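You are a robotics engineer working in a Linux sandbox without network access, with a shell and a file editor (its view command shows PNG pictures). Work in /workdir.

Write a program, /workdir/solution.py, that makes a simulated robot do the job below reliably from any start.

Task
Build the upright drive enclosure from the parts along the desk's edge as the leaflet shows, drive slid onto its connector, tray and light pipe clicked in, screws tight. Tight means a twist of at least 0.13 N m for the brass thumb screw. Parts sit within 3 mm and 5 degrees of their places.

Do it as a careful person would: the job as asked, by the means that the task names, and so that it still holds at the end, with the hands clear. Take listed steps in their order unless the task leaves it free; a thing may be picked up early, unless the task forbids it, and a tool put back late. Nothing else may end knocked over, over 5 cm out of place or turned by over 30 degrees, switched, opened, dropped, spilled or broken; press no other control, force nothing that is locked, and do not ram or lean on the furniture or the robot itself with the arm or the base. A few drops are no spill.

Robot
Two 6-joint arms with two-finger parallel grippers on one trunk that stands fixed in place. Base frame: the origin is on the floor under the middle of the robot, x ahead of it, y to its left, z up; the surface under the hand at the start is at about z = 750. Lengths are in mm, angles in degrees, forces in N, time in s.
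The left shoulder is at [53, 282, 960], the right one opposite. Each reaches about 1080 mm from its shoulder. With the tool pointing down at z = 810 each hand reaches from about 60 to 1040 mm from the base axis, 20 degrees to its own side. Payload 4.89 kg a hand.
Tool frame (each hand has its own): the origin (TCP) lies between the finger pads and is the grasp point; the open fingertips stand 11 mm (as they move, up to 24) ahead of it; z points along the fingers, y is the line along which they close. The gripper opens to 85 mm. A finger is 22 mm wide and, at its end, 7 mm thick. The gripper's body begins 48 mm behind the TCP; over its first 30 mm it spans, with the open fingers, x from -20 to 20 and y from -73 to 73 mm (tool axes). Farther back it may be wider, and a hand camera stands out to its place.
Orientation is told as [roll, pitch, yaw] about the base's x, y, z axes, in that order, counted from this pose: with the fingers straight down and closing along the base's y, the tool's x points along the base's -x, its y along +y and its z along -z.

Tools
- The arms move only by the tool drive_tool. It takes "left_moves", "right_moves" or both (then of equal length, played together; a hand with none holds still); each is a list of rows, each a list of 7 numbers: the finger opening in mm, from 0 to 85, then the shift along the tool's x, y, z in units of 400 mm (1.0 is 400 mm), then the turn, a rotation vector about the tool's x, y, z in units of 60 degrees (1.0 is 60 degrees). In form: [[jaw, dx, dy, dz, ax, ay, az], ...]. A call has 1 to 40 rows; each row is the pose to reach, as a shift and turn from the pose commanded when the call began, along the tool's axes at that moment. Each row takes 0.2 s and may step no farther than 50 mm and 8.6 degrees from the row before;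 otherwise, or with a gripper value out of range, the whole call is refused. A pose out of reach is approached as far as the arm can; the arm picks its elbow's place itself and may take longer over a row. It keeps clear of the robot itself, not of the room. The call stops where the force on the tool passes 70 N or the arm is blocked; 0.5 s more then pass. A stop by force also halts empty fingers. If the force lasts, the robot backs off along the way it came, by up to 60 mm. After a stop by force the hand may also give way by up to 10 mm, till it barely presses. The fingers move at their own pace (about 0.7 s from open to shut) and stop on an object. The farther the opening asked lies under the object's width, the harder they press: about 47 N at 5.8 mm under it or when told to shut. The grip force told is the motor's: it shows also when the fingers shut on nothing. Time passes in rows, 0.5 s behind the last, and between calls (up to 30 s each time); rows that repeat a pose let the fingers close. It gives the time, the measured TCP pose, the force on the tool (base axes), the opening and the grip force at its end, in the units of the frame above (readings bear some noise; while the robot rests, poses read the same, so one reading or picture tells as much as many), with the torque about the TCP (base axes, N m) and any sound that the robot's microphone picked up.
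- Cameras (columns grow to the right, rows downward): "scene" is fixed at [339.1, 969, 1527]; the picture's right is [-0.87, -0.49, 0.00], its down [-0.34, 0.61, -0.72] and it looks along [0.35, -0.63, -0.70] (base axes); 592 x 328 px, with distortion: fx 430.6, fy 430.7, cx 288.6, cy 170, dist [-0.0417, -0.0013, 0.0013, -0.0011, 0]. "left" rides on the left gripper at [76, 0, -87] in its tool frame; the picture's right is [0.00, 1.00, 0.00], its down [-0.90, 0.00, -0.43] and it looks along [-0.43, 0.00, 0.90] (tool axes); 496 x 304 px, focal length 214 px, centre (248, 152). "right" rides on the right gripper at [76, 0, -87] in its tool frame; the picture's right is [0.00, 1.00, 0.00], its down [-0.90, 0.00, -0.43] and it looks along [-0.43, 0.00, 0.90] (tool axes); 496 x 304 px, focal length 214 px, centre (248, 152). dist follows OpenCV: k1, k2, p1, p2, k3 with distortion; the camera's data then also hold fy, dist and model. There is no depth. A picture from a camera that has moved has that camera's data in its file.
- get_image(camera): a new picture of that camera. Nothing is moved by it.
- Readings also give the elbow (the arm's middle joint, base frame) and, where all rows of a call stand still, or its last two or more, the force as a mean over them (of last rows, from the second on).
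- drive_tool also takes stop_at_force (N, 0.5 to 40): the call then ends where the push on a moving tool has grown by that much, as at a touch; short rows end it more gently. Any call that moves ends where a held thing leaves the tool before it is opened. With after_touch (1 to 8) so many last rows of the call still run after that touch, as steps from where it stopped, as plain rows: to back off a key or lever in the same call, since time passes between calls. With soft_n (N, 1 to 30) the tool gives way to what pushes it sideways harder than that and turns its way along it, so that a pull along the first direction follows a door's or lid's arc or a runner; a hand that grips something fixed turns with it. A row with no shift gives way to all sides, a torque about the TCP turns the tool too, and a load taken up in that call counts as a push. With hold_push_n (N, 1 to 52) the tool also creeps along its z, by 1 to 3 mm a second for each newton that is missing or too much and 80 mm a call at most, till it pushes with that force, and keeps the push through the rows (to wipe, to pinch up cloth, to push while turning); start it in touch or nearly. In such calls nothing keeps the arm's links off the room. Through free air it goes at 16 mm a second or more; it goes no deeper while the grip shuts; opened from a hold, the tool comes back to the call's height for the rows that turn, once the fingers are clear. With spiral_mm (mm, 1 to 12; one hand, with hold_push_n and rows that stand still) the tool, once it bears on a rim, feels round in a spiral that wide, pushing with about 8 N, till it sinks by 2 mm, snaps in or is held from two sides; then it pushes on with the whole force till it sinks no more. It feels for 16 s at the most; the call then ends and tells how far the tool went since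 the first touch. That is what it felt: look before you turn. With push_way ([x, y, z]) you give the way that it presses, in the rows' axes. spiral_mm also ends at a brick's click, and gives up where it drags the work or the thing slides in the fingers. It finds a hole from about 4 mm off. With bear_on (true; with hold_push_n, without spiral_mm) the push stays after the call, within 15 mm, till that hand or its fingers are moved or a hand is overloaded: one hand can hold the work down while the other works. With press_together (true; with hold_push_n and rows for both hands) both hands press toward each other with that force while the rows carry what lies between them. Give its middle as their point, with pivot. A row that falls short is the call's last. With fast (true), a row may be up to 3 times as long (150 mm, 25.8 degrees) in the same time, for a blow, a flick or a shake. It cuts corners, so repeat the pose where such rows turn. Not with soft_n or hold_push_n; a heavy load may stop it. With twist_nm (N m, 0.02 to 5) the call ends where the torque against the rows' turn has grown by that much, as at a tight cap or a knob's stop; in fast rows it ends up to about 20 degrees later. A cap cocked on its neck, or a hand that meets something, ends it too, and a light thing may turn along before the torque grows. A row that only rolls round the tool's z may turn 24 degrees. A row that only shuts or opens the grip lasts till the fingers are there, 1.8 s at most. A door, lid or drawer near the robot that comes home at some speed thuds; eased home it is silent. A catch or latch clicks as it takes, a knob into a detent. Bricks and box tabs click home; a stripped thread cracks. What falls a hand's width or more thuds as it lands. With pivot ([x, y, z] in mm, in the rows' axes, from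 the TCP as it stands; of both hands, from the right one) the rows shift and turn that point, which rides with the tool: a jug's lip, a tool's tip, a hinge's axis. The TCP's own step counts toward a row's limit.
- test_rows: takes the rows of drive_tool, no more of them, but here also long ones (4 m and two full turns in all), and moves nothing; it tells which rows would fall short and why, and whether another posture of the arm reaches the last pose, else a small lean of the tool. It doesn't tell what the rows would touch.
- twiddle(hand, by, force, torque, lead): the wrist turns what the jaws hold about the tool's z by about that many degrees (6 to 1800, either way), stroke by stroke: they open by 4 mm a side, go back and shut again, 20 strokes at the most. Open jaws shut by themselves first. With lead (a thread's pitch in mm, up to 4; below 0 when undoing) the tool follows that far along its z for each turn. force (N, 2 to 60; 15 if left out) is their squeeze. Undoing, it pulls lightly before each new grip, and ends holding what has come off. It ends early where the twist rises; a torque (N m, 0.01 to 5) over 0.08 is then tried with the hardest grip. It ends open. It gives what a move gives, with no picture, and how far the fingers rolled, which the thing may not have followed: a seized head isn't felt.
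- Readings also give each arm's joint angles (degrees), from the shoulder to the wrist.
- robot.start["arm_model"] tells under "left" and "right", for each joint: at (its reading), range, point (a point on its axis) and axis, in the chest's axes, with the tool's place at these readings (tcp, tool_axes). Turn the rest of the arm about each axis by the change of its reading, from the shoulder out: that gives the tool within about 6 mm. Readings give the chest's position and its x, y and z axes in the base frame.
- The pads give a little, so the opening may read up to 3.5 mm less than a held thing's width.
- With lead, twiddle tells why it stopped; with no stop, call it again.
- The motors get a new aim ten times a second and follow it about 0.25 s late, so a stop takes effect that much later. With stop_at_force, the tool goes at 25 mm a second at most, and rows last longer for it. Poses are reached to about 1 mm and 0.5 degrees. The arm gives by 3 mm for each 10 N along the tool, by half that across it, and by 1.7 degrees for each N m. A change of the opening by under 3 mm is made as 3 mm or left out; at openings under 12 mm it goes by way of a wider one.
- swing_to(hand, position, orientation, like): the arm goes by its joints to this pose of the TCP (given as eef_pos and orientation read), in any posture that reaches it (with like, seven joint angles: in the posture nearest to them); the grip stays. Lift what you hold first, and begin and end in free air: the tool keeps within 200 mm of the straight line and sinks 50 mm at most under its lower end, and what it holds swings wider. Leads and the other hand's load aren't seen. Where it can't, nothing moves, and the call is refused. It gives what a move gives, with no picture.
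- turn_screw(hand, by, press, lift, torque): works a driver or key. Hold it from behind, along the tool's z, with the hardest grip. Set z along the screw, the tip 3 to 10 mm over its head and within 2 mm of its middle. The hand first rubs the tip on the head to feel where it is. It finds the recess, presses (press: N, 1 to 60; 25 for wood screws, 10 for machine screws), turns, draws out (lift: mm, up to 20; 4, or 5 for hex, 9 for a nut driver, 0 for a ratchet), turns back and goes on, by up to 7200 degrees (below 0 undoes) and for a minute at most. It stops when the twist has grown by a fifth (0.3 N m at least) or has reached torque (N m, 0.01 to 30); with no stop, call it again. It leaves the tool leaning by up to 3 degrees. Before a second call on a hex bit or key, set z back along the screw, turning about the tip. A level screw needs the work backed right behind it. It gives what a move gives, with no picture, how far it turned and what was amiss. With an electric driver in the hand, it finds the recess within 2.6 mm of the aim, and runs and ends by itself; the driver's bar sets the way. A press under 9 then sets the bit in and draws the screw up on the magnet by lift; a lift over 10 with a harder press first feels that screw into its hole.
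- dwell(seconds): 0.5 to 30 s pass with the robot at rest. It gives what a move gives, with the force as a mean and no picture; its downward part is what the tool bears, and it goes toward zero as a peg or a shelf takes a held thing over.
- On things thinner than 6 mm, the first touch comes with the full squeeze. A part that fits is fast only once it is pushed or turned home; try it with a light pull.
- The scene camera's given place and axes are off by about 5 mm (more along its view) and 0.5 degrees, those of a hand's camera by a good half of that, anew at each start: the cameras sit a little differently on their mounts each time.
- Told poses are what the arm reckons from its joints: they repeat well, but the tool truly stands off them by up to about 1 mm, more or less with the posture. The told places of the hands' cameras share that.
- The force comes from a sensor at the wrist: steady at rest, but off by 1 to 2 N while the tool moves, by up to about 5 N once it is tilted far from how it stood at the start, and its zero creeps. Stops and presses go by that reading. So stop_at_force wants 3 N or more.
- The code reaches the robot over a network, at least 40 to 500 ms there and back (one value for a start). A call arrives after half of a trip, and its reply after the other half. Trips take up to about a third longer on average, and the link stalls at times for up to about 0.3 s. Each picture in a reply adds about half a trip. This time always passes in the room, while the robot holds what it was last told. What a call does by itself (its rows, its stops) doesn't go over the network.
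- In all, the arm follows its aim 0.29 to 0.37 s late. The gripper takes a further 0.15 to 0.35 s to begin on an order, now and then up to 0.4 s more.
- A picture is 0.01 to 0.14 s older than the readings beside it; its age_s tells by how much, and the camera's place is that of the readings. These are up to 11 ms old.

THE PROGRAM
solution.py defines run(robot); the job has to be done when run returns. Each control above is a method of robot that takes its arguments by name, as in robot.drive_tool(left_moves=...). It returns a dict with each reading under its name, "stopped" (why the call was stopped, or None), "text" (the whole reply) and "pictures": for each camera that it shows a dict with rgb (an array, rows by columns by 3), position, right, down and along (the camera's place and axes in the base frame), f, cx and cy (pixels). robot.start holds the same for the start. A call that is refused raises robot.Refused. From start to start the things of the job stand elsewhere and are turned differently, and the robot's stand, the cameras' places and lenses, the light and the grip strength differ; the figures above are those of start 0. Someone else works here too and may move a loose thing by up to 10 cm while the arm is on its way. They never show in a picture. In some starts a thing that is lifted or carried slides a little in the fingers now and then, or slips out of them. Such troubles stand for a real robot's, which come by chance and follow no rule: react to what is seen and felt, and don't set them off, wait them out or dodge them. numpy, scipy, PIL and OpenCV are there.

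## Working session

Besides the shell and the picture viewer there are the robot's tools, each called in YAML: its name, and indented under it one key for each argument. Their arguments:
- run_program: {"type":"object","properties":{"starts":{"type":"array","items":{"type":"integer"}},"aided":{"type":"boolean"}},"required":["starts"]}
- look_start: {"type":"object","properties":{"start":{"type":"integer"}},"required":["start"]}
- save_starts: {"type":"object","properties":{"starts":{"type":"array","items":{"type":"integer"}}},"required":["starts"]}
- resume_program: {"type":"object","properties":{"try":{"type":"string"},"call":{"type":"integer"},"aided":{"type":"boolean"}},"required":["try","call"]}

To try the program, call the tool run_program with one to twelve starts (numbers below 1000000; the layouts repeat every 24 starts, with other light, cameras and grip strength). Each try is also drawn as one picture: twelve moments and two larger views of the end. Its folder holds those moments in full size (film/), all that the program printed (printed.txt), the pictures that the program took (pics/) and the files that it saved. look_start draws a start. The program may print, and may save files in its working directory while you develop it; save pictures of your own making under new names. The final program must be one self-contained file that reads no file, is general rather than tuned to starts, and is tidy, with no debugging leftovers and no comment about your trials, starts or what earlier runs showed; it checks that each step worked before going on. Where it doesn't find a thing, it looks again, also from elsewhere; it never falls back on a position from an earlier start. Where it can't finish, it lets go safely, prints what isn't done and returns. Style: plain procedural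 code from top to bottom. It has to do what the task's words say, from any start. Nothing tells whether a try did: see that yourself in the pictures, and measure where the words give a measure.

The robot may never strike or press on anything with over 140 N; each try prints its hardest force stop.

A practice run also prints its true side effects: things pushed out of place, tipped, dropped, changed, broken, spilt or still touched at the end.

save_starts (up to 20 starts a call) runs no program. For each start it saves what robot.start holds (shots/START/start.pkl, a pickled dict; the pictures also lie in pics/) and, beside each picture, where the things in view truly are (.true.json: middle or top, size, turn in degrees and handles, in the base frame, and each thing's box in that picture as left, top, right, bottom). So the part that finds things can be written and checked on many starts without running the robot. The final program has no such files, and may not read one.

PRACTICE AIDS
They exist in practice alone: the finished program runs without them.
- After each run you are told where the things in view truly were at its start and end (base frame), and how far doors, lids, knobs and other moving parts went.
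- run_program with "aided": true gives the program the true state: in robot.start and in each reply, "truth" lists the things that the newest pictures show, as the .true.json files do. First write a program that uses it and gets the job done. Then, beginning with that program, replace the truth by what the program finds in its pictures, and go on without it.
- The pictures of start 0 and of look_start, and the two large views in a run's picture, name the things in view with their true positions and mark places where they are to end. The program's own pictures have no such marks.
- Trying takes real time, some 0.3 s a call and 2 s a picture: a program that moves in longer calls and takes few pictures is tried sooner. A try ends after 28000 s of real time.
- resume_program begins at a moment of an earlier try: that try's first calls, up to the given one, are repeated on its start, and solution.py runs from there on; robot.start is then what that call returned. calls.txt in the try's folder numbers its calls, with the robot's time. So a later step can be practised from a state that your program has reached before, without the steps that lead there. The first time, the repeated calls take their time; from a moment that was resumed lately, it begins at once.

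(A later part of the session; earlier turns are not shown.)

```bash
cd /workdir && wc -l dev/src/*.py && cat dev/src/50_arm.py
```

```text
  144 dev/src/10_geometry.py
   73 dev/src/20_models.py
  137 dev/src/30_fit.py
   43 dev/src/35_calibrate.py
  183 dev/src/40_find.py
  285 dev/src/50_arm.py
  419 dev/src/60_plan.py
  246 dev/src/70_look.py
  449 dev/src/80_hands.py
 1979 total
# ---------------------------------------------------------------- what is known, and moving the arms

class Setback(Exception):
    """A step did not go as planned."""


state = SimpleNamespace()
SHOULDER = np.array([60, 420, 960])
JOINT_RANGES = np.array([(-165, 165), (-90, 108), (10, 160), (-60, 268), (20, 160), (-171, 171)])


def tool(side):
    roll, pitch, yaw = state.reading[side + '_orientation']
    return shift(*state.reading[side + '_eef_pos']) @ turn(z=yaw) @ turn(y=pitch) @ turn(x=roll) @ DOWN


def opening(side):
    return state.reading[side + '_gripper_width']


def force(side):
    return np.array(state.reading[side + '_force'])


def gripping(side):
    return state.jaws[side] == 0 and opening(side) > 0.8


def other(side):
    return 'right' if side == 'left' else 'left'


def held(side):
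    return next((thing for thing in state.things if thing.hand == side), None)


def body(thing):
    return SHAPES[thing.kind], thing.pose


def note(reading):
    """Takes in a reply of the robot; held things have moved with their hands."""
    state.reading = reading
    state.clicked |= any(sound in reading['text'].partition('heard')[2] for sound in ('snap', 'click'))
    for thing in state.things:
        if thing.hand:
            thing.pose = tool(thing.hand) @ thing.in_hand
    return reading


def mirrored(side, pose):
    mirror = np.diag([1, SIDES[side], 1, 1])
    return mirror @ pose @ mirror


def links(side, angles):
    """Poses of the forearm, the two wrist housings and the tool."""
    forearm = shift(*SHOULDER) @ turn(z=-angles[0]) @ turn(y=angles[1]) @ shift(z=425) @ turn(y=angles[2])
    inner = forearm @ shift(y=-134, z=392) @ turn(y=-angles[3])
    outer = inner @ shift(100) @ turn(x=angles[4] - 90)
    hand = outer @ turn(z=angles[5]) @ DOWN @ shift(z=242)
    return [mirrored(side, pose) for pose in (forearm, inner @ turn(y=90), outer, hand)]


def leeway(angles):
    return np.minimum(angles - JOINT_RANGES[:, 0], JOINT_RANGES[:, 1] - angles)


def joints(side, pose, spare=0):
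    """The joint angles that put the tool at the pose, or None where a joint has less than that to spare."""
    pose = mirrored(side, pose)
    x, y, z = pose[:3, 3] - 242 * pose[:3, 2] - SHOULDER
    out = np.sqrt(max(0, x * x + y * y - 134 ** 2))
    pan = np.arctan2(-134, out) - np.arctan2(y, x)
    axes = turn(z=np.degrees(pan)) @ pose @ DOWN
    pitch, roll, spin = np.arctan2(axes[0, 2], axes[2, 2]), np.arccos(axes[1, 2].clip(-1, 1)), np.arctan2(*axes[1, :2])
    out, z = out - 100 * np.cos(pitch), z + 100 * np.sin(pitch)
    elbow = np.arccos(np.clip((out * out + z * z - 425 ** 2 - 392 ** 2) / (2 * 425 * 392), -1, 1))
    lift = np.arctan2(out, z) - np.arctan2(392 * np.sin(elbow), 425 + 392 * np.cos(elbow))
    angles = np.degrees([pan, lift, elbow, lift + elbow - pitch, roll, spin])
    return angles if leeway(angles).min() > spare else None


def arm_bodies(side, pose, width):
    return [*hand_bodies(pose, width), *zip((FOREARM, WRIST, WRIST), links(side, joints(side, pose, -np.inf)))]


def lowest(bodies):
    return min(carry(pose, shape.corners)[:, 2].min() for shape, pose in bodies)


def on_desk(*but):
    """The bodies of all things that no hand holds, but for the given ones."""
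    return [body(thing) for thing in state.things if not thing.hand and not any(thing is each for each in but)]


def arm_gap(side, pose, width, obstacles):
    """The room that the arm has at the pose. All but the fingers stay above the height of desk clutter."""
    jaws, *rest = arm_bodies(side, pose, width)
    room = min(lowest(rest) - DESK - 25, 12 * (lowest([jaws]) - DESK + 1.5))
    return room if room < 0 else min(room, gap([jaws], obstacles), gap(rest, obstacles, 15) - 3)


def drive(side, poses, **options):
    """Moves the tool through the poses. Gives the reason if it was stopped."""
    reason = None
    for first in range(0, len(poses), 40):
        origin = inv(tool(side))
        rows = [[float(state.jaws[side]), *(step_of(origin @ pose) / np.repeat((400, 60), 3)).tolist()]
                for pose in poses[first:first + 40]]
        if reason := note(state.robot.drive_tool(**{side + '_moves': rows}, **options))['stopped']:
            break
    if reason and 'left the tool' in reason:
        raise Setback(f'something has slipped from the {side} hand')
    return reason


def straight(start, goal, stride):
    step = step_of(inv(start) @ goal)
    count = int(max(norm(step[:3]) / stride, norm(step[3:]) / 7)) + 1
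    return [start @ nudge(step * (row + 1) / count) for row in range(count)]


def in_strides(poses, stride):
    return [pose for start, goal in zip(poses, poses[1:]) for pose in straight(start, goal, stride)]


def move(side, goal, stride=10, **options):
    if joints(side, goal) is None:
        raise Setback(f'the {side} arm is at the end of its reach')
    return drive(side, straight(tool(side), goal, stride), **options)


def feel(side, goal, stride=2.5):
    """Moves slowly toward the goal. Tells whether something was touched on the way."""
    return move(side, goal, stride, stop_at_force=6)


def press(side, push, way=(0, 0, -1), poses=None, **options):
    way = tool(side)[:3, :3].T @ way
    drive(side, poses or [tool(side)] * 8, hold_push_n=push, push_way=way.tolist(), **options)


def set_jaws(side, width):
    state.jaws[side] = width
    drive(side, [tool(side)] * 4)


def settle(side, goal, point, finest):
    """Brings a point that rides with the tool, told as it lies at the goal, as near to its place as the arm can."""
    free = force(side)
    for tolerance in finest + np.array([0, 0, 0, 0.05, 0.05, 0.1, 0.15, 0.25, 0.4]):
        if norm(force(side) - free) > 7:
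            return
        error = point - carry(tool(side) @ inv(goal), point)
        if norm(turn_of(inv(tool(side)) @ goal)) > 1.5 * tolerance:
            move(side, goal, 5)
        elif norm(error * (1, 1, 0.4)) > tolerance:
            move(side, shift(*error) @ tool(side), 5)


def toward_shoulder(side, point):
    return unit((SHOULDER * (1, SIDES[side], 1) - point) * (1, 1, 0))


def raised(side, pose, height):
    """Poses from this one up to the height, drawn toward the shoulder as far as the reach demands."""
    poses = [pose]
    for z in np.linspace(pose[2, 3], height, max(1, int(np.ceil((height - pose[2, 3]) / 25)) + 1))[1:]:
        pulled = (shift(*pull * toward_shoulder(side, pose[:3, 3])) @ shift(z=z - poses[-1][2, 3]) @ poses[-1]
                  for pull in range(0, 36, 5))
        poses += itertools.islice((pose for pose in pulled if joints(side, pose) is not None), 1)
        if poses[-1][2, 3] < z - 1:
            break
    return poses


def swing(side, start, goal, bulge):
    """Poses along which the joints turn evenly, but for a bulge to one side."""
    first, last = joints(side, start, -np.inf), joints(side, goal)
    count = int(norm((last - first) / (2, 2, 3.5, 5, 6, 6.5)) + abs(bulge) / 25 + 1)
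    aside = bulge * unit(np.cross((0, 0, 1), (goal - start)[:3, 3]))
    between = [shift(*aside * np.sin(np.pi * share) ** 0.5) @ links(side, first + (last - first) * share)[-1]
               for share in np.linspace(0, 1, count + 2)[1:-1]]
    return in_strides([start, *between, goal], 40)


def rest_pose(side):
    return shift(450, 470 * SIDES[side], 1080) @ DOWN


def sagging(poses, clear):
    """The way, lowered along its course for as long as that leaves it clear with some height to spare."""
    heights = []
    for pose in poses:
        drops = itertools.count(pose[2, 3] % 10 - 10, 10)
        drop = next(drop for drop in drops if not clear(shift(z=-drop - 25) @ pose))
        heights.append(pose[2, 3] - drop)
    way = [poses[0]] * 2
    for index, pose in enumerate(poses[1:-1]):
        pose = shift(z=min(0, max(heights[index:index + 3]) - pose[2, 3])) @ pose
        if norm(step_of(inv(way[-2]) @ pose)) > 3:
            way.append(pose)
    return way[1:] + poses[-1:]


def route(side, goal, obstacles, bulge):
    """A way to the goal on which the arm and its load touch nothing, or None.

    An empty hand makes long ways high above the parts; a load is carried no higher than it has to be.
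    """
    start, load = tool(side), held(side)

    def cargo(pose):
        return [(SHAPES[load.kind], pose @ load.in_hand)] if load else []

    def room(pose, width):
        return min(arm_gap(side, pose, width, obstacles), gap(cargo(pose), obstacles))

    def above(pose, level):
        return pose[2, 3] + DESK + level - lowest(cargo(pose) + hand_bodies(pose, 0))

    def aloft(pose, level, spare=0):
        return above(pose, level) < pose[2, 3] and joints(side, pose, spare) is not None

    def clear(poses, width, needed):
        return all(room(pose, width) >= needed for pose in poses)

    before, after = opening(side), opening(side) if load else state.jaws[side]
    leaving, arriving = min(8, room(start, before) - 1), min(8, room(goal, after) - 1)
    far = norm((goal - start)[:2, 3]) > 130
    levels = (170, 230, 290, 145, 100, 55) if far and not load else (55, 100, 145, 170, 230, 290)
    for needed, level in itertools.product([11] if bulge else [11, 5, min(2, leaving, arriving)], levels):
        up, down = raised(side, start, above(start, level)), raised(side, goal, above(goal, level))
        across = swing(side, up[-1], down[-1], bulge)
        if (all(aloft(pose, 42, 3 if bulge else -np.inf) for pose in across)
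                and clear(across, max(before, after), needed)
                and clear(up, before, min(needed, leaving)) and clear(down, after, min(needed, arriving))):
            if not load:
                return up, across + down[::-1]
            return [], sagging(up + across + down[::-1], lambda pose: aloft(pose, 20) and clear([pose], before, 11))
    return None


def peril(load, poses):
    """How much is at stake along a way: the longer, the higher and the nearer to the desk's edge or clutter, the more."""
    places = [pose @ load.in_hand for pose in in_strides(poses, 16)]
    return sum((lowest([(SHAPES[load.kind], place)]) - DESK) ** 1.5
               / np.clip(min(place[0, 3] - state.front, state.front + 360 - place[0, 3]) + 20, 5, 120) for place in places)


def travel(side, goal, width=None):
    """Goes to the goal through free air and sets the jaws on the way. The other arm rests unless it holds something."""
    idle = other(side)
    if not gripping(idle) and not np.allclose(goal, rest_pose(side)):
        rest(idle)
    before, after = state.jaws[side], state.jaws[side] if width is None else width
    state.jaws[side] = after
    obstacles = on_desk() + arm_bodies(idle, tool(idle), opening(idle))
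    bulges = () if joints(side, goal) is None else (0, 60, -60, 130, -130) if held(side) else (0,)
    ways = [way for bulge in bulges if (way := route(side, goal, obstacles, bulge))]
    state.jaws[side] = before
    if not ways:
        raise Setback(f'the {side} arm has no free way')
    legs = min(ways, key=lambda way: peril(held(side), way[1]) if held(side) else 0)
    for state.jaws[side], poses in zip((before, after), legs) if after > before else [(after, sum(legs, []))]:
        if drive(side, in_strides(poses, 16) if held(side) else poses):
            raise Setback(f'the {side} arm was stopped on its way')


def rest(side):
    if norm((tool(side) - rest_pose(side))[:3, 3]) > 10:
        travel(side, rest_pose(side), None if held(side) else 85)


def look(side):
    """Takes a picture with the hand's camera."""
    picture = state.robot.get_image(camera=side)['pictures'][side]
    hand = tool(side)
    axes = Rotation.from_matrix(np.array([picture[axis] for axis in ('right', 'down', 'along')]).T)
    hand[:3, :3] = axes.as_matrix() @ CAMERA[:3, :3].T
    state.lens = {'f': picture['f'], 'centre': np.array([picture['cx'], picture['cy']]) - 0.5}
    return make_view(np.asarray(picture['rgb'], np.uint8), hand, state.mounts[side], opening(side), **state.lens)
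```

```bash
cd /workdir && cat dev/t_route.py && cat dev/trace.py && cat dev/build.sh
```

```text
from t_plan import *
import re
def setpose(side,P,w):
    r=Rotation.from_matrix((P@inv(DOWN))[:3,:3]).as_euler('xyz',degrees=True)
    state.reading={**state.reading,side+'_eef_pos':P[:3,3],side+'_orientation':r,side+'_gripper_width':w}
def way(run,n,kind):
    mark(run,n); step=STEPS[state.finished]; state.spare=6
    if placed(step): return
    t,h=next_move(step); state.spare=3; side=h.side
    if not h.width: return
    at=best(holds([h],t.pose,on_desk(t))).at; setpose(side,shift(z=LIFT)@at,h.width); setpose(other(side),rest_pose(other(side)),85)
    t.hand=side; t.in_hand=inv(h.pose); state.jaws[side]=0
    goal=shift(z=25 if h.spot is not None else step.entry+6-step.drop)@h.at; t0=time.time()
    R={b:w for b in (0,60,-60,130,-130) if (w:=route(side,goal,on_desk()+arm_bodies(other(side),tool(other(side)),85),b))}; bb=min(R,key=lambda b:peril(t,R[b][1]),default=None); r=R.get(bb)
    if not r: print(run,n,t.kind,'NO ROUTE'); return
    P=sum(r,[]); B=[[(SHAPES[t.kind],p@t.in_hand)] for p in P]; d=np.cumsum([0]+[norm((a[0][1]-b[0][1])[:2,3]) for a,b in zip(B,B[1:])])
    Q=in_strides(P,16); H=[lowest([(SHAPES[t.kind],p@t.in_hand)])-DESK for p in Q]
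    room=min(min(gap([(SHAPES[t.kind],p@t.in_hand)],on_desk()),arm_gap(side,p,h.width,on_desk())) for p in Q)
    print(run[-2:],n,t.kind,bb,'%.2f'%(peril(t,P)/peril(t,R[0][1])) if 0 in R else '','rows',len(Q),'mean %d room %.1f %.1fs'%(np.mean(H),room,time.time()-t0),*('%d:%d'%(x,lowest(b)-DESK) for x,b in list(zip(d,B))[:14*(len(sys.argv)>3)]))
for run in sys.argv[1].split(','):
  for f in sorted(glob.glob(f'runs/{run}/mark_*.pkl'),key=lambda f:int(f.split('_')[-2])):
    n,k=f[:-4].split('_')[-2:]
    if re.match(sys.argv[2],k):
        try: way(run,int(n),k)
        except Setback as e: print(n,e)


# ---- dev harness
import pickle, os, sys, glob, time, traceback, builtins
np.set_printoptions(precision=1, suppress=True, linewidth=200); cv2.setNumThreads(1)
LOG = open('log.txt', 'w')
def log(*a): builtins.print(state.robot.n, *a, file=LOG, flush=True)
def print(*a):
    where = '<'.join(f.name for f in traceback.extract_tb(sys.exc_info()[2])[::-1] if f.name not in ('w', 'run', 'build', '_advance')) if sys.exc_info()[2] else ''
    builtins.print(state.robot.n, *a, where); log('!!', *a, where)
def ps(P): return '(%.1f %.1f %.1f yaw %.1f up %s)' % (*P[:3, 3], np.degrees(np.arctan2(P[1, 0], P[0, 0])), np.degrees(np.arcsin(P[2, :2].clip(-1, 1))))
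TN = {'stand': 'enclosure stand', 'tray': 'upright tray', 'pad': 'damper pad', 'board': 'bridge board', 'drive': 'archive drive', 'wedge': 'locking wedge', 'rail': 'drive rail', 'sleeve': 'upright sleeve', 'screw': 'brass thumb screw', 'pipe': 'light pipe'}
def tru(thing):
    T = [t for t in state.robot.truth or [] if t['name'] == TN.get(thing.kind) and 'size' in t]
    if not T: return ''
    t = min(T, key=lambda t: norm(t['centre'] - middle_of(thing))); return 'TRUE-mid %s yaw %d tilt %s' % (t['centre'] - middle_of(thing), t['yaw'], t['tilt'])
class Spy:
    def __init__(s, robot, n=0): s.r = robot; s.n = n; s.start = robot.start; s.Refused = robot.Refused; s.truth = None
    def __getattr__(s, k):
        def f(**kw):
            r = getattr(s.r, k)(**kw); s.n += 1; s.t = r.get('t', 0)
            if k == 'get_image': s.truth = r.get('truth'); return r
            h = kw.get('hand') or ('left' if 'left_moves' in kw else 'right')
            chain = [f.name for f in traceback.extract_stack()[-8:-1] if f.name not in ('w', 'drive', 'move', 'advance', 'build', 'run', '<module>')][-3:]
            extra = [l.split(';')[0].replace('the force on the tool changed by as much as was asked', 'force') for l in r['text'].split('\n') if not l.startswith(('left_', 'right_', 'chest', 't:')) and 'joints allow' not in l]
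            log('  .', '>'.join(chain), h[0], len(kw.get(h + '_moves', [])), *(f'{a[:4]}={b}' for a, b in kw.items() if a in ('hold_push_n', 'spiral_mm')), r[h + '_eef_pos'], r[h + '_orientation'], 'F', r[h + '_force'], 'w', r[h + '_gripper_width'], *extra)
            return r
        return f
def wrap(name, after):
    f = globals()[name]
    def w(*a, **k):
        before = a[0].pose if a and hasattr(a[0], 'pose') else None
        r = f(*a, **k); after(r, before, *a); return r
    globals()[name] = w
def _saved(v, _, side):
    v.name = f'{state.robot.n:04d}'
    pickle.dump(dict({k: x for k, x in vars(v).items() if k != 'hand'}, w=opening(side), side=side, truth=state.robot.truth, things=[dict(vars(t), step=bool(t.step)) for t in state.things]), open(f'v{v.name}.pkl', 'wb'))
wrap('look', _saved)
FITS = []
def _fit(r, _, bodies, views, frame, *a): FITS.append('%s %.2f' % (step_of(inv(frame) @ r[0] @ frame), r[1]))
wrap('fit', _fit)
_track = track
def track(thing, views):
    FITS.clear(); b = thing.pose
    try: _track(thing, views)
    finally: log(' track', thing.kind, max(f[-4:] for f in FITS), 'moved', step_of(inv(b) @ thing.pose), ps(thing.pose), tru(thing))
wrap('confirm', lambda r, b, t, *a: log(' confirm', t.kind, r, *FITS[-2 - r:]))
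wrap('look_past', lambda r, b, t: log(' inhand', t.kind, *FITS[-2:], 'moved', step_of(inv(b) @ t.pose), 'APPLIED' * (b is not t.pose), tru(t)))
_misfit = misfit
def misfit(t):
    r = None
    try: r = _misfit(t); return r
    finally: log(' misfit', t.kind, r, [f[-3:] for f in FITS[-14:]][6 * (t.kind == 'pad'):][:2], max(FITS[-14:], key=lambda f: f[-4:]), tru(t))
REH = []
_rehearse = rehearse
def rehearse():
    REH.append(1); r = _rehearse(); REH.clear(); log('REHEARSE', ps(state.site), r); return r
wrap('next_move', lambda r, b, step: REH or log('MOVE', step.kind, ':', r[0].kind, ps(r[0].pose), r[1].side, 'z', r[1].pose[:3, 2], 'at', r[1].pose[:3, 3], '' if r[1].spot is None else '-> ' + ps(r[1].spot)))
wrap('choose_site', lambda r, b: log('SITE', ps(state.site)))
wrap('take_stock', lambda r, b, v: log('STOCK', state.front, *(f'{t.kind} {t.pose[:3, 3].round()}' for t in state.things if not t.step)))
_advance = advance
def advance(step):
    if step.kind == STOP_AT: raise SystemExit
    d = {k: v for k, v in vars(state).items() if k not in ('robot', 'things')}
    d['things'] = [dict(vars(t), step=t.step and [s is t.step for s in STEPS].index(True)) for t in state.things]; d['n'] = state.robot.n
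    pickle.dump(d, open(f'mark_{state.robot.n}_{step.kind}.pkl', 'wb')); return _advance(step)
def begin(robot, name, n):
    d = pickle.load(open(glob.glob(f'/workdir/runs/{name}/mark_{n}_*.pkl')[0], 'rb')); state.shunned = []; state.setbacks = []; state.mirages = {k: [] for k in SHAPES}; vars(state).update(d); state.robot = Spy(robot, d['n']); state.robot.t = robot.start['t']
    state.things = [SimpleNamespace(**dict(dict(doubted=False, side=t['grip'].side if 'grip' in t else 'left'), **dict(t, step=None if t['step'] is None else STEPS[t['step']]))) for t in d['things']]
    if 'left_eef_pos' in robot.start: state.reading = robot.start
_run = run; ATTEMPTS = 4
STOP_AT = os.path.exists('/workdir/dev/stop') and open('/workdir/dev/stop').read().strip()
def run(robot):
    t0 = time.process_time()
    try:
        if robot.start['t'] < 1: _run(Spy(robot))
        else:
            begin(robot, *min((l.split() for l in open('/workdir/dev/resume')), key=lambda a: abs(robot.start['t'] - pickle.load(open(glob.glob('/workdir/runs/%s/mark_%s_*.pkl' % tuple(a))[0], 'rb'))['reading']['t'])))
            for attempt in range(5):
                try:
                    if attempt: free_hands(); take_stock(overview(attempt)); clear_doubts()
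                    build(); free_hands(); print('built'); break
                except (Setback, robot.Refused) as trouble: print(f'Setback: {trouble}.'); state.setbacks.append(state.finished)
    except SystemExit: pass
    log('END cpu', round(time.process_time() - t0))
#!/bin/bash
# build.sh [extra files] -> dev/lib.py (sources only) and solution.py (sources + extras)
cd /workdir; cat dev/src/*.py > dev/lib.py; cat dev/src/*.py "$@" > solution.py
```

```bash
cd /workdir && cat dev/src/10_geometry.py dev/src/20_models.py
```

```text
"""Builds the upright drive enclosure with two arms, guided by the hand cameras.

Lengths are in mm, angles in degrees and forces in N. A pose is a 4 x 4 matrix,
a shape is a union of convex solids, and a body is a pair of shape and pose.
"""
import contextlib
import functools
import itertools
from types import SimpleNamespace

import cv2
import numpy as np
from numpy.linalg import inv, norm
from scipy.optimize import least_squares
from scipy.spatial import ConvexHull, cKDTree
from scipy.spatial.transform import Rotation


# ---------------------------------------------------------------- geometry

def shift(x=0, y=0, z=0):
    pose = np.eye(4)
    pose[:3, 3] = x, y, z
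    return pose


def turn(x=0, y=0, z=0):
    """The pose that turns by this rotation vector."""
    pose = np.eye(4)
    pose[:3, :3] = cv2.Rodrigues(np.radians([x, y, z], dtype=float))[0]
    return pose


def turn_of(pose):
    return Rotation.from_matrix(pose[:3, :3]).as_rotvec(degrees=True)


def nudge(step):
    """The pose made of a shift and a rotation vector, given as six numbers."""
    return shift(*step[:3]) @ turn(*step[3:])


def step_of(pose):
    return np.r_[pose[:3, 3], turn_of(pose)]


def carry(pose, points):
    return points @ pose[:3, :3].T + pose[:3, 3]


def moved(bodies, motion):
    return [(shape, motion @ pose) for shape, pose in bodies]


def unit(vectors):
    return vectors / (norm(vectors, axis=-1, keepdims=True) + 1e-9)


def box(xs, ys, zs):
    """The corners of a box; a single number stands for a width about zero."""
    spans = [span if np.ndim(span) else (-span / 2, span / 2) for span in (xs, ys, zs)]
    return np.array(list(itertools.product(*spans)), float)


def ring(diameter, z, x=0, y=0, sides=16):
    angles = np.arange(sides) * 2 * np.pi / sides
    return np.c_[x + diameter / 2 * np.cos(angles), y + diameter / 2 * np.sin(angles), np.full(sides, z)]


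def rod(diameter, zs, x=0, y=0, sides=16):
    return np.vstack([ring(diameter, z, x, y, sides) for z in zs])


def both_sides(*solids):
    return [corners * (1, side, 1) for corners in solids for side in (1, -1)]


def make_shape(*solids, marks=(), spacing=2.5, most=999, colour=(185, 185, 185)):
    """The faces of convex solids, and points along their edges and along loops drawn on them."""
    planes, edges = [], []
    for corners in solids:
        hull = ConvexHull(corners)
        planes.append(np.unique(hull.equations.round(5) + 0.0, axis=0))
        for face, corner in np.ndindex(hull.neighbors.shape):
            other = hull.neighbors[face, corner]
            normals = hull.equations[[face, other], :3]
            if face < other and normals[0] @ normals[1] < 0.999:
                edges.append([*corners[np.delete(hull.simplices[face], corner)], *normals])
    for loop in marks:
        normal = unit(np.cross(loop[1] - loop[0], loop[2] - loop[1]))
        edges += [[a, b, normal, normal] for a, b in zip(loop, np.roll(loop, -1, axis=0))]
    edges = np.array(edges)
    counts = np.ceil(norm(edges[:, 1] - edges[:, 0], axis=1) / spacing).astype(int).clip(max=most)
    share = np.concatenate([(np.arange(count) + 0.5) / count for count in counts])[:, None]
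    start, end, first, second = np.repeat(edges, counts, axis=0).transpose(1, 0, 2)
    corners = np.vstack(solids)
    middle = (corners.min(axis=0) + corners.max(axis=0)) / 2
    shape = SimpleNamespace(solids=solids, corners=corners, middle=middle, planes=np.vstack(planes),
                            radius=norm(corners - middle, axis=1).max(), colour=np.float32(colour),
                            firsts=np.cumsum([0] + [len(faces) for faces in planes[:-1]]))
    points = start + share * (end - start)
    bend = (first * second).sum(axis=1)
    across, left, right = (distance(shape, points + 0.1 * way) > 0
                           for way in (first + second, first - second, second - first))
    real = across & ((bend > 0.999) | (left & right))
    shape.points, shape.along = points[real], unit(end - start)[real]
    shape.normals = np.stack([first, second])[:, real]
    shape.rounded = ((bend > 0.85) & (bend < 0.999))[real]
    return shape


def distance(shape, points):
    """How far points, in the shape's own frame, lie outside it at least."""
    heights = shape.planes[:, :3] @ points.T + shape.planes[:, 3:]
    return np.maximum.reduceat(heights, shape.firsts).min(axis=0)


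def gap(bodies, others, enough=12):
    """The least distance between two groups of bodies, told up to `enough`."""
    least = enough
    for one, other in itertools.product(bodies, others):
        (a, a_pose), (b, b_pose) = one, other
        if norm(carry(a_pose, a.middle) - carry(b_pose, b.middle)) > a.radius + b.radius + least:
            continue
        for (a, a_pose), (b, b_pose) in (one, other), (other, one):
            points = carry(inv(b_pose) @ a_pose, a.points)
            near = (abs(points - b.middle) < b.corners.max(axis=0) - b.middle + enough).all(axis=1)
            if near.any():
                least = min(least, distance(b, points[near]).min())
    return least


def screened(body, eye, points, margin):
    """Which points the body, grown by the margin, hides from the eye."""
    shape, pose = body
    planes = shape.planes @ inv(pose)
    near = (planes[:, :3] @ eye + planes[:, 3] - margin)[:, None]
    far = planes[:, :3] @ points.T + planes[:, 3:] - margin
    crossing = near / (near - far + 1e-9)
    enter = np.where(near > 0, np.where(far > 0, 2, crossing), 0)
    leave = np.where((near <= 0) & (far > 0), crossing, 1)
    return (np.maximum.reduceat(enter, shape.firsts) < np.minimum.reduceat(leave, shape.firsts)).any(axis=0)


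# ---------------------------------------------------------------- the parts

# Each part's frame is parallel to the tray's once it is fitted: x toward the thick post, z up.
DESK = 750
PEGS, POCKETS, SCREW_HOLES, PIPE_HOLE = (-36, 15), (-62, -10, 40), (-104, 104), 68
ARROWS = {'stand': np.array([(59, -36.5, 10), (69.5, -32, 10), (59, -27.5, 10)]),
          'sleeve': np.array([(28, -7.5, 120), (47, 0, 120), (28, 7.5, 120)])}
SCREW_HEAD = make_shape(np.vstack([ring(18.3, 12, sides=24), ring(19.5, 0, sides=24)]))
SHAPES = {
    'stand': make_shape(box(148.6, 82.6, (0, 9.5)), *(np.vstack([rod(9, (9.5, 14.5), x), ring(6, 17, x)]) for x in PEGS),
                        marks=[ARROWS['stand']]),
    'tray': make_shape(
        box(226, 41, (0, 7.5)), box((-113, -95), 34.4, (7.5, 112.5)), box((79, 113), 34.4, (7.5, 112.5)),
        box((-113, -95), 32.6, (112.5, 126)), box((79, 113), 32.6, (112.5, 126)),
        *both_sides(np.vstack([box((-95, 64), (13.8, 17.2), (7.5, 24.5)), box((-95, 64), (16.9, 17.2), (7.5, 26.7))]),
                    box((64, 79), (15.6, 17.2), (7.5, 28))),
        marks=[*(ring(5, 126, x) for x in SCREW_HOLES), *(ring(9.7, 7.5, x) for x in PEGS),
               *(box(25.3, 25.3, (7.5, 7.5))[[0, 4, 6, 2]] + (x, 0, 0) for x in POCKETS)]),
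    'pad': make_shape(box(24, 24, (0, 10)), spacing=1.5, colour=(95, 170, 220)),
    'board': make_shape(box(13, 30, (0, 96)), box((-14, -6.5), (7.2, 11.1), (16, 58.5)), colour=(110, 180, 135),
                        marks=[box((-6.5, -6.5), 28, (2, 94))[[0, 1, 3, 2]],
                               *(box(12, (15, 15), (29, 90))[[0, 1, 5, 4]] * (way, way, 1) for way in (1, -1))]),
    'drive': make_shape(np.vstack([box((-70.7, 73.5), (-10.4, 12.9), (0, 101.6)), box(147, (-10.4, 12.9), (5, 96.6))]),
                        box(138, (-13, -10.4), (4, 97.6)), marks=[ring(3.1, 101.6, x, 6.6) for x in (-56.5, 3.5, 45)]),
    'wedge': make_shape(box(10.9, 24, (0, 104)), colour=(240, 190, 130)),
    'rail': make_shape(box(124, 12, (0, 10)), rod(3, (-4, 0), -50.8), rod(3, (-4, 0), 50.8), colour=(236, 212, 90)),
    'sleeve': make_shape(box(226, 40.5, (118, 120)), *both_sides(box(226, (18.2, 20.25), (0, 118))),
                         marks=[ARROWS['sleeve'], ring(6.3, 120, PIPE_HOLE), *(ring(5.7, 120, x) for x in SCREW_HOLES)]),
    'screw': make_shape(SCREW_HEAD.corners, rod(4.5, (-11, 0)), spacing=1.5, colour=(205, 175, 65)),
    'pipe': make_shape(np.vstack([rod(13, (0, 9.2)), ring(9.5, 11)]), np.vstack([rod(6, (-12.6, 0)), ring(3.8, -15)]),
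                       spacing=1.2),
    'rail holder': make_shape(box(140, 24, (0, 10))),
    'parts holder': make_shape(box(220, 50, (0, 20))),
    'drive holder': make_shape(*both_sides(box(164, (15, 30), (0, 22))), box((-82, -75), 30, (0, 22)),
                               box((75, 82), 30, (0, 22))),
    'leaflet': make_shape(np.vstack([box(420, 193, (0, 3)), box(420, (57, 57), (265, 265))]), spacing=6),
}


# ---------------------------------------------------------------- the robot's shape

SIDES = {'left': 1, 'right': -1}
DOWN = turn(y=180)
CAMERA = shift(76, 0, -87) @ turn(y=-25.5) @ turn(z=90)
PALM = make_shape(rod(79, (-142, -78), sides=12), rod(92, (-200, -142), sides=8),
                  box((-54, -30), 34, (-135, -83)), box((30, 95), 40, (-150, -105)),
                  carry(CAMERA, box(46, 46, (-30, 2))), spacing=8)
FINGER_SIDES = make_shape(*both_sides(np.vstack([box((11.4, 11.4), (43.75, 49), (-26.5, 7.3)), (5, 51, -2)])),
                          spacing=0.4, most=20)
WRIST = make_shape(rod(116, (-60, 62), sides=8), spacing=12)
FOREARM = make_shape(rod(116, (-55, 447), sides=8), spacing=20)


def fingertip(opening):
    """How far the fingertips stand ahead of the TCP."""
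    return np.sqrt(57.5 ** 2 - (opening / 2 - 5.6) ** 2) - 33


@functools.lru_cache(maxsize=None)
def fingers(opening):
    y, z = opening / 2, fingertip(opening)
    back = [(y + 8, z - 6), (y + 13, z - 17), (y + 15, z - 38), (y + 8, z - 38)]
    links = [(y + 1, z - 38), (y + 15, z - 38), (y + 31, z - 47), (63 + y / 7, -64 - y / 2), (63, -92), (5, -80)]
    return make_shape(*both_sides(box(22, (y, y + 8), (z - 38, z)),
                                  np.array([(x, *corner) for x in (-8, 8) for corner in back]),
                                  np.array([(x, *corner) for x in (-20, 20) for corner in links])),
                      box(64, 62, (-90, -71)), spacing=4)


def hand_bodies(tool, opening):
    return [(fingers(round(opening)), tool), (PALM, tool)]
```

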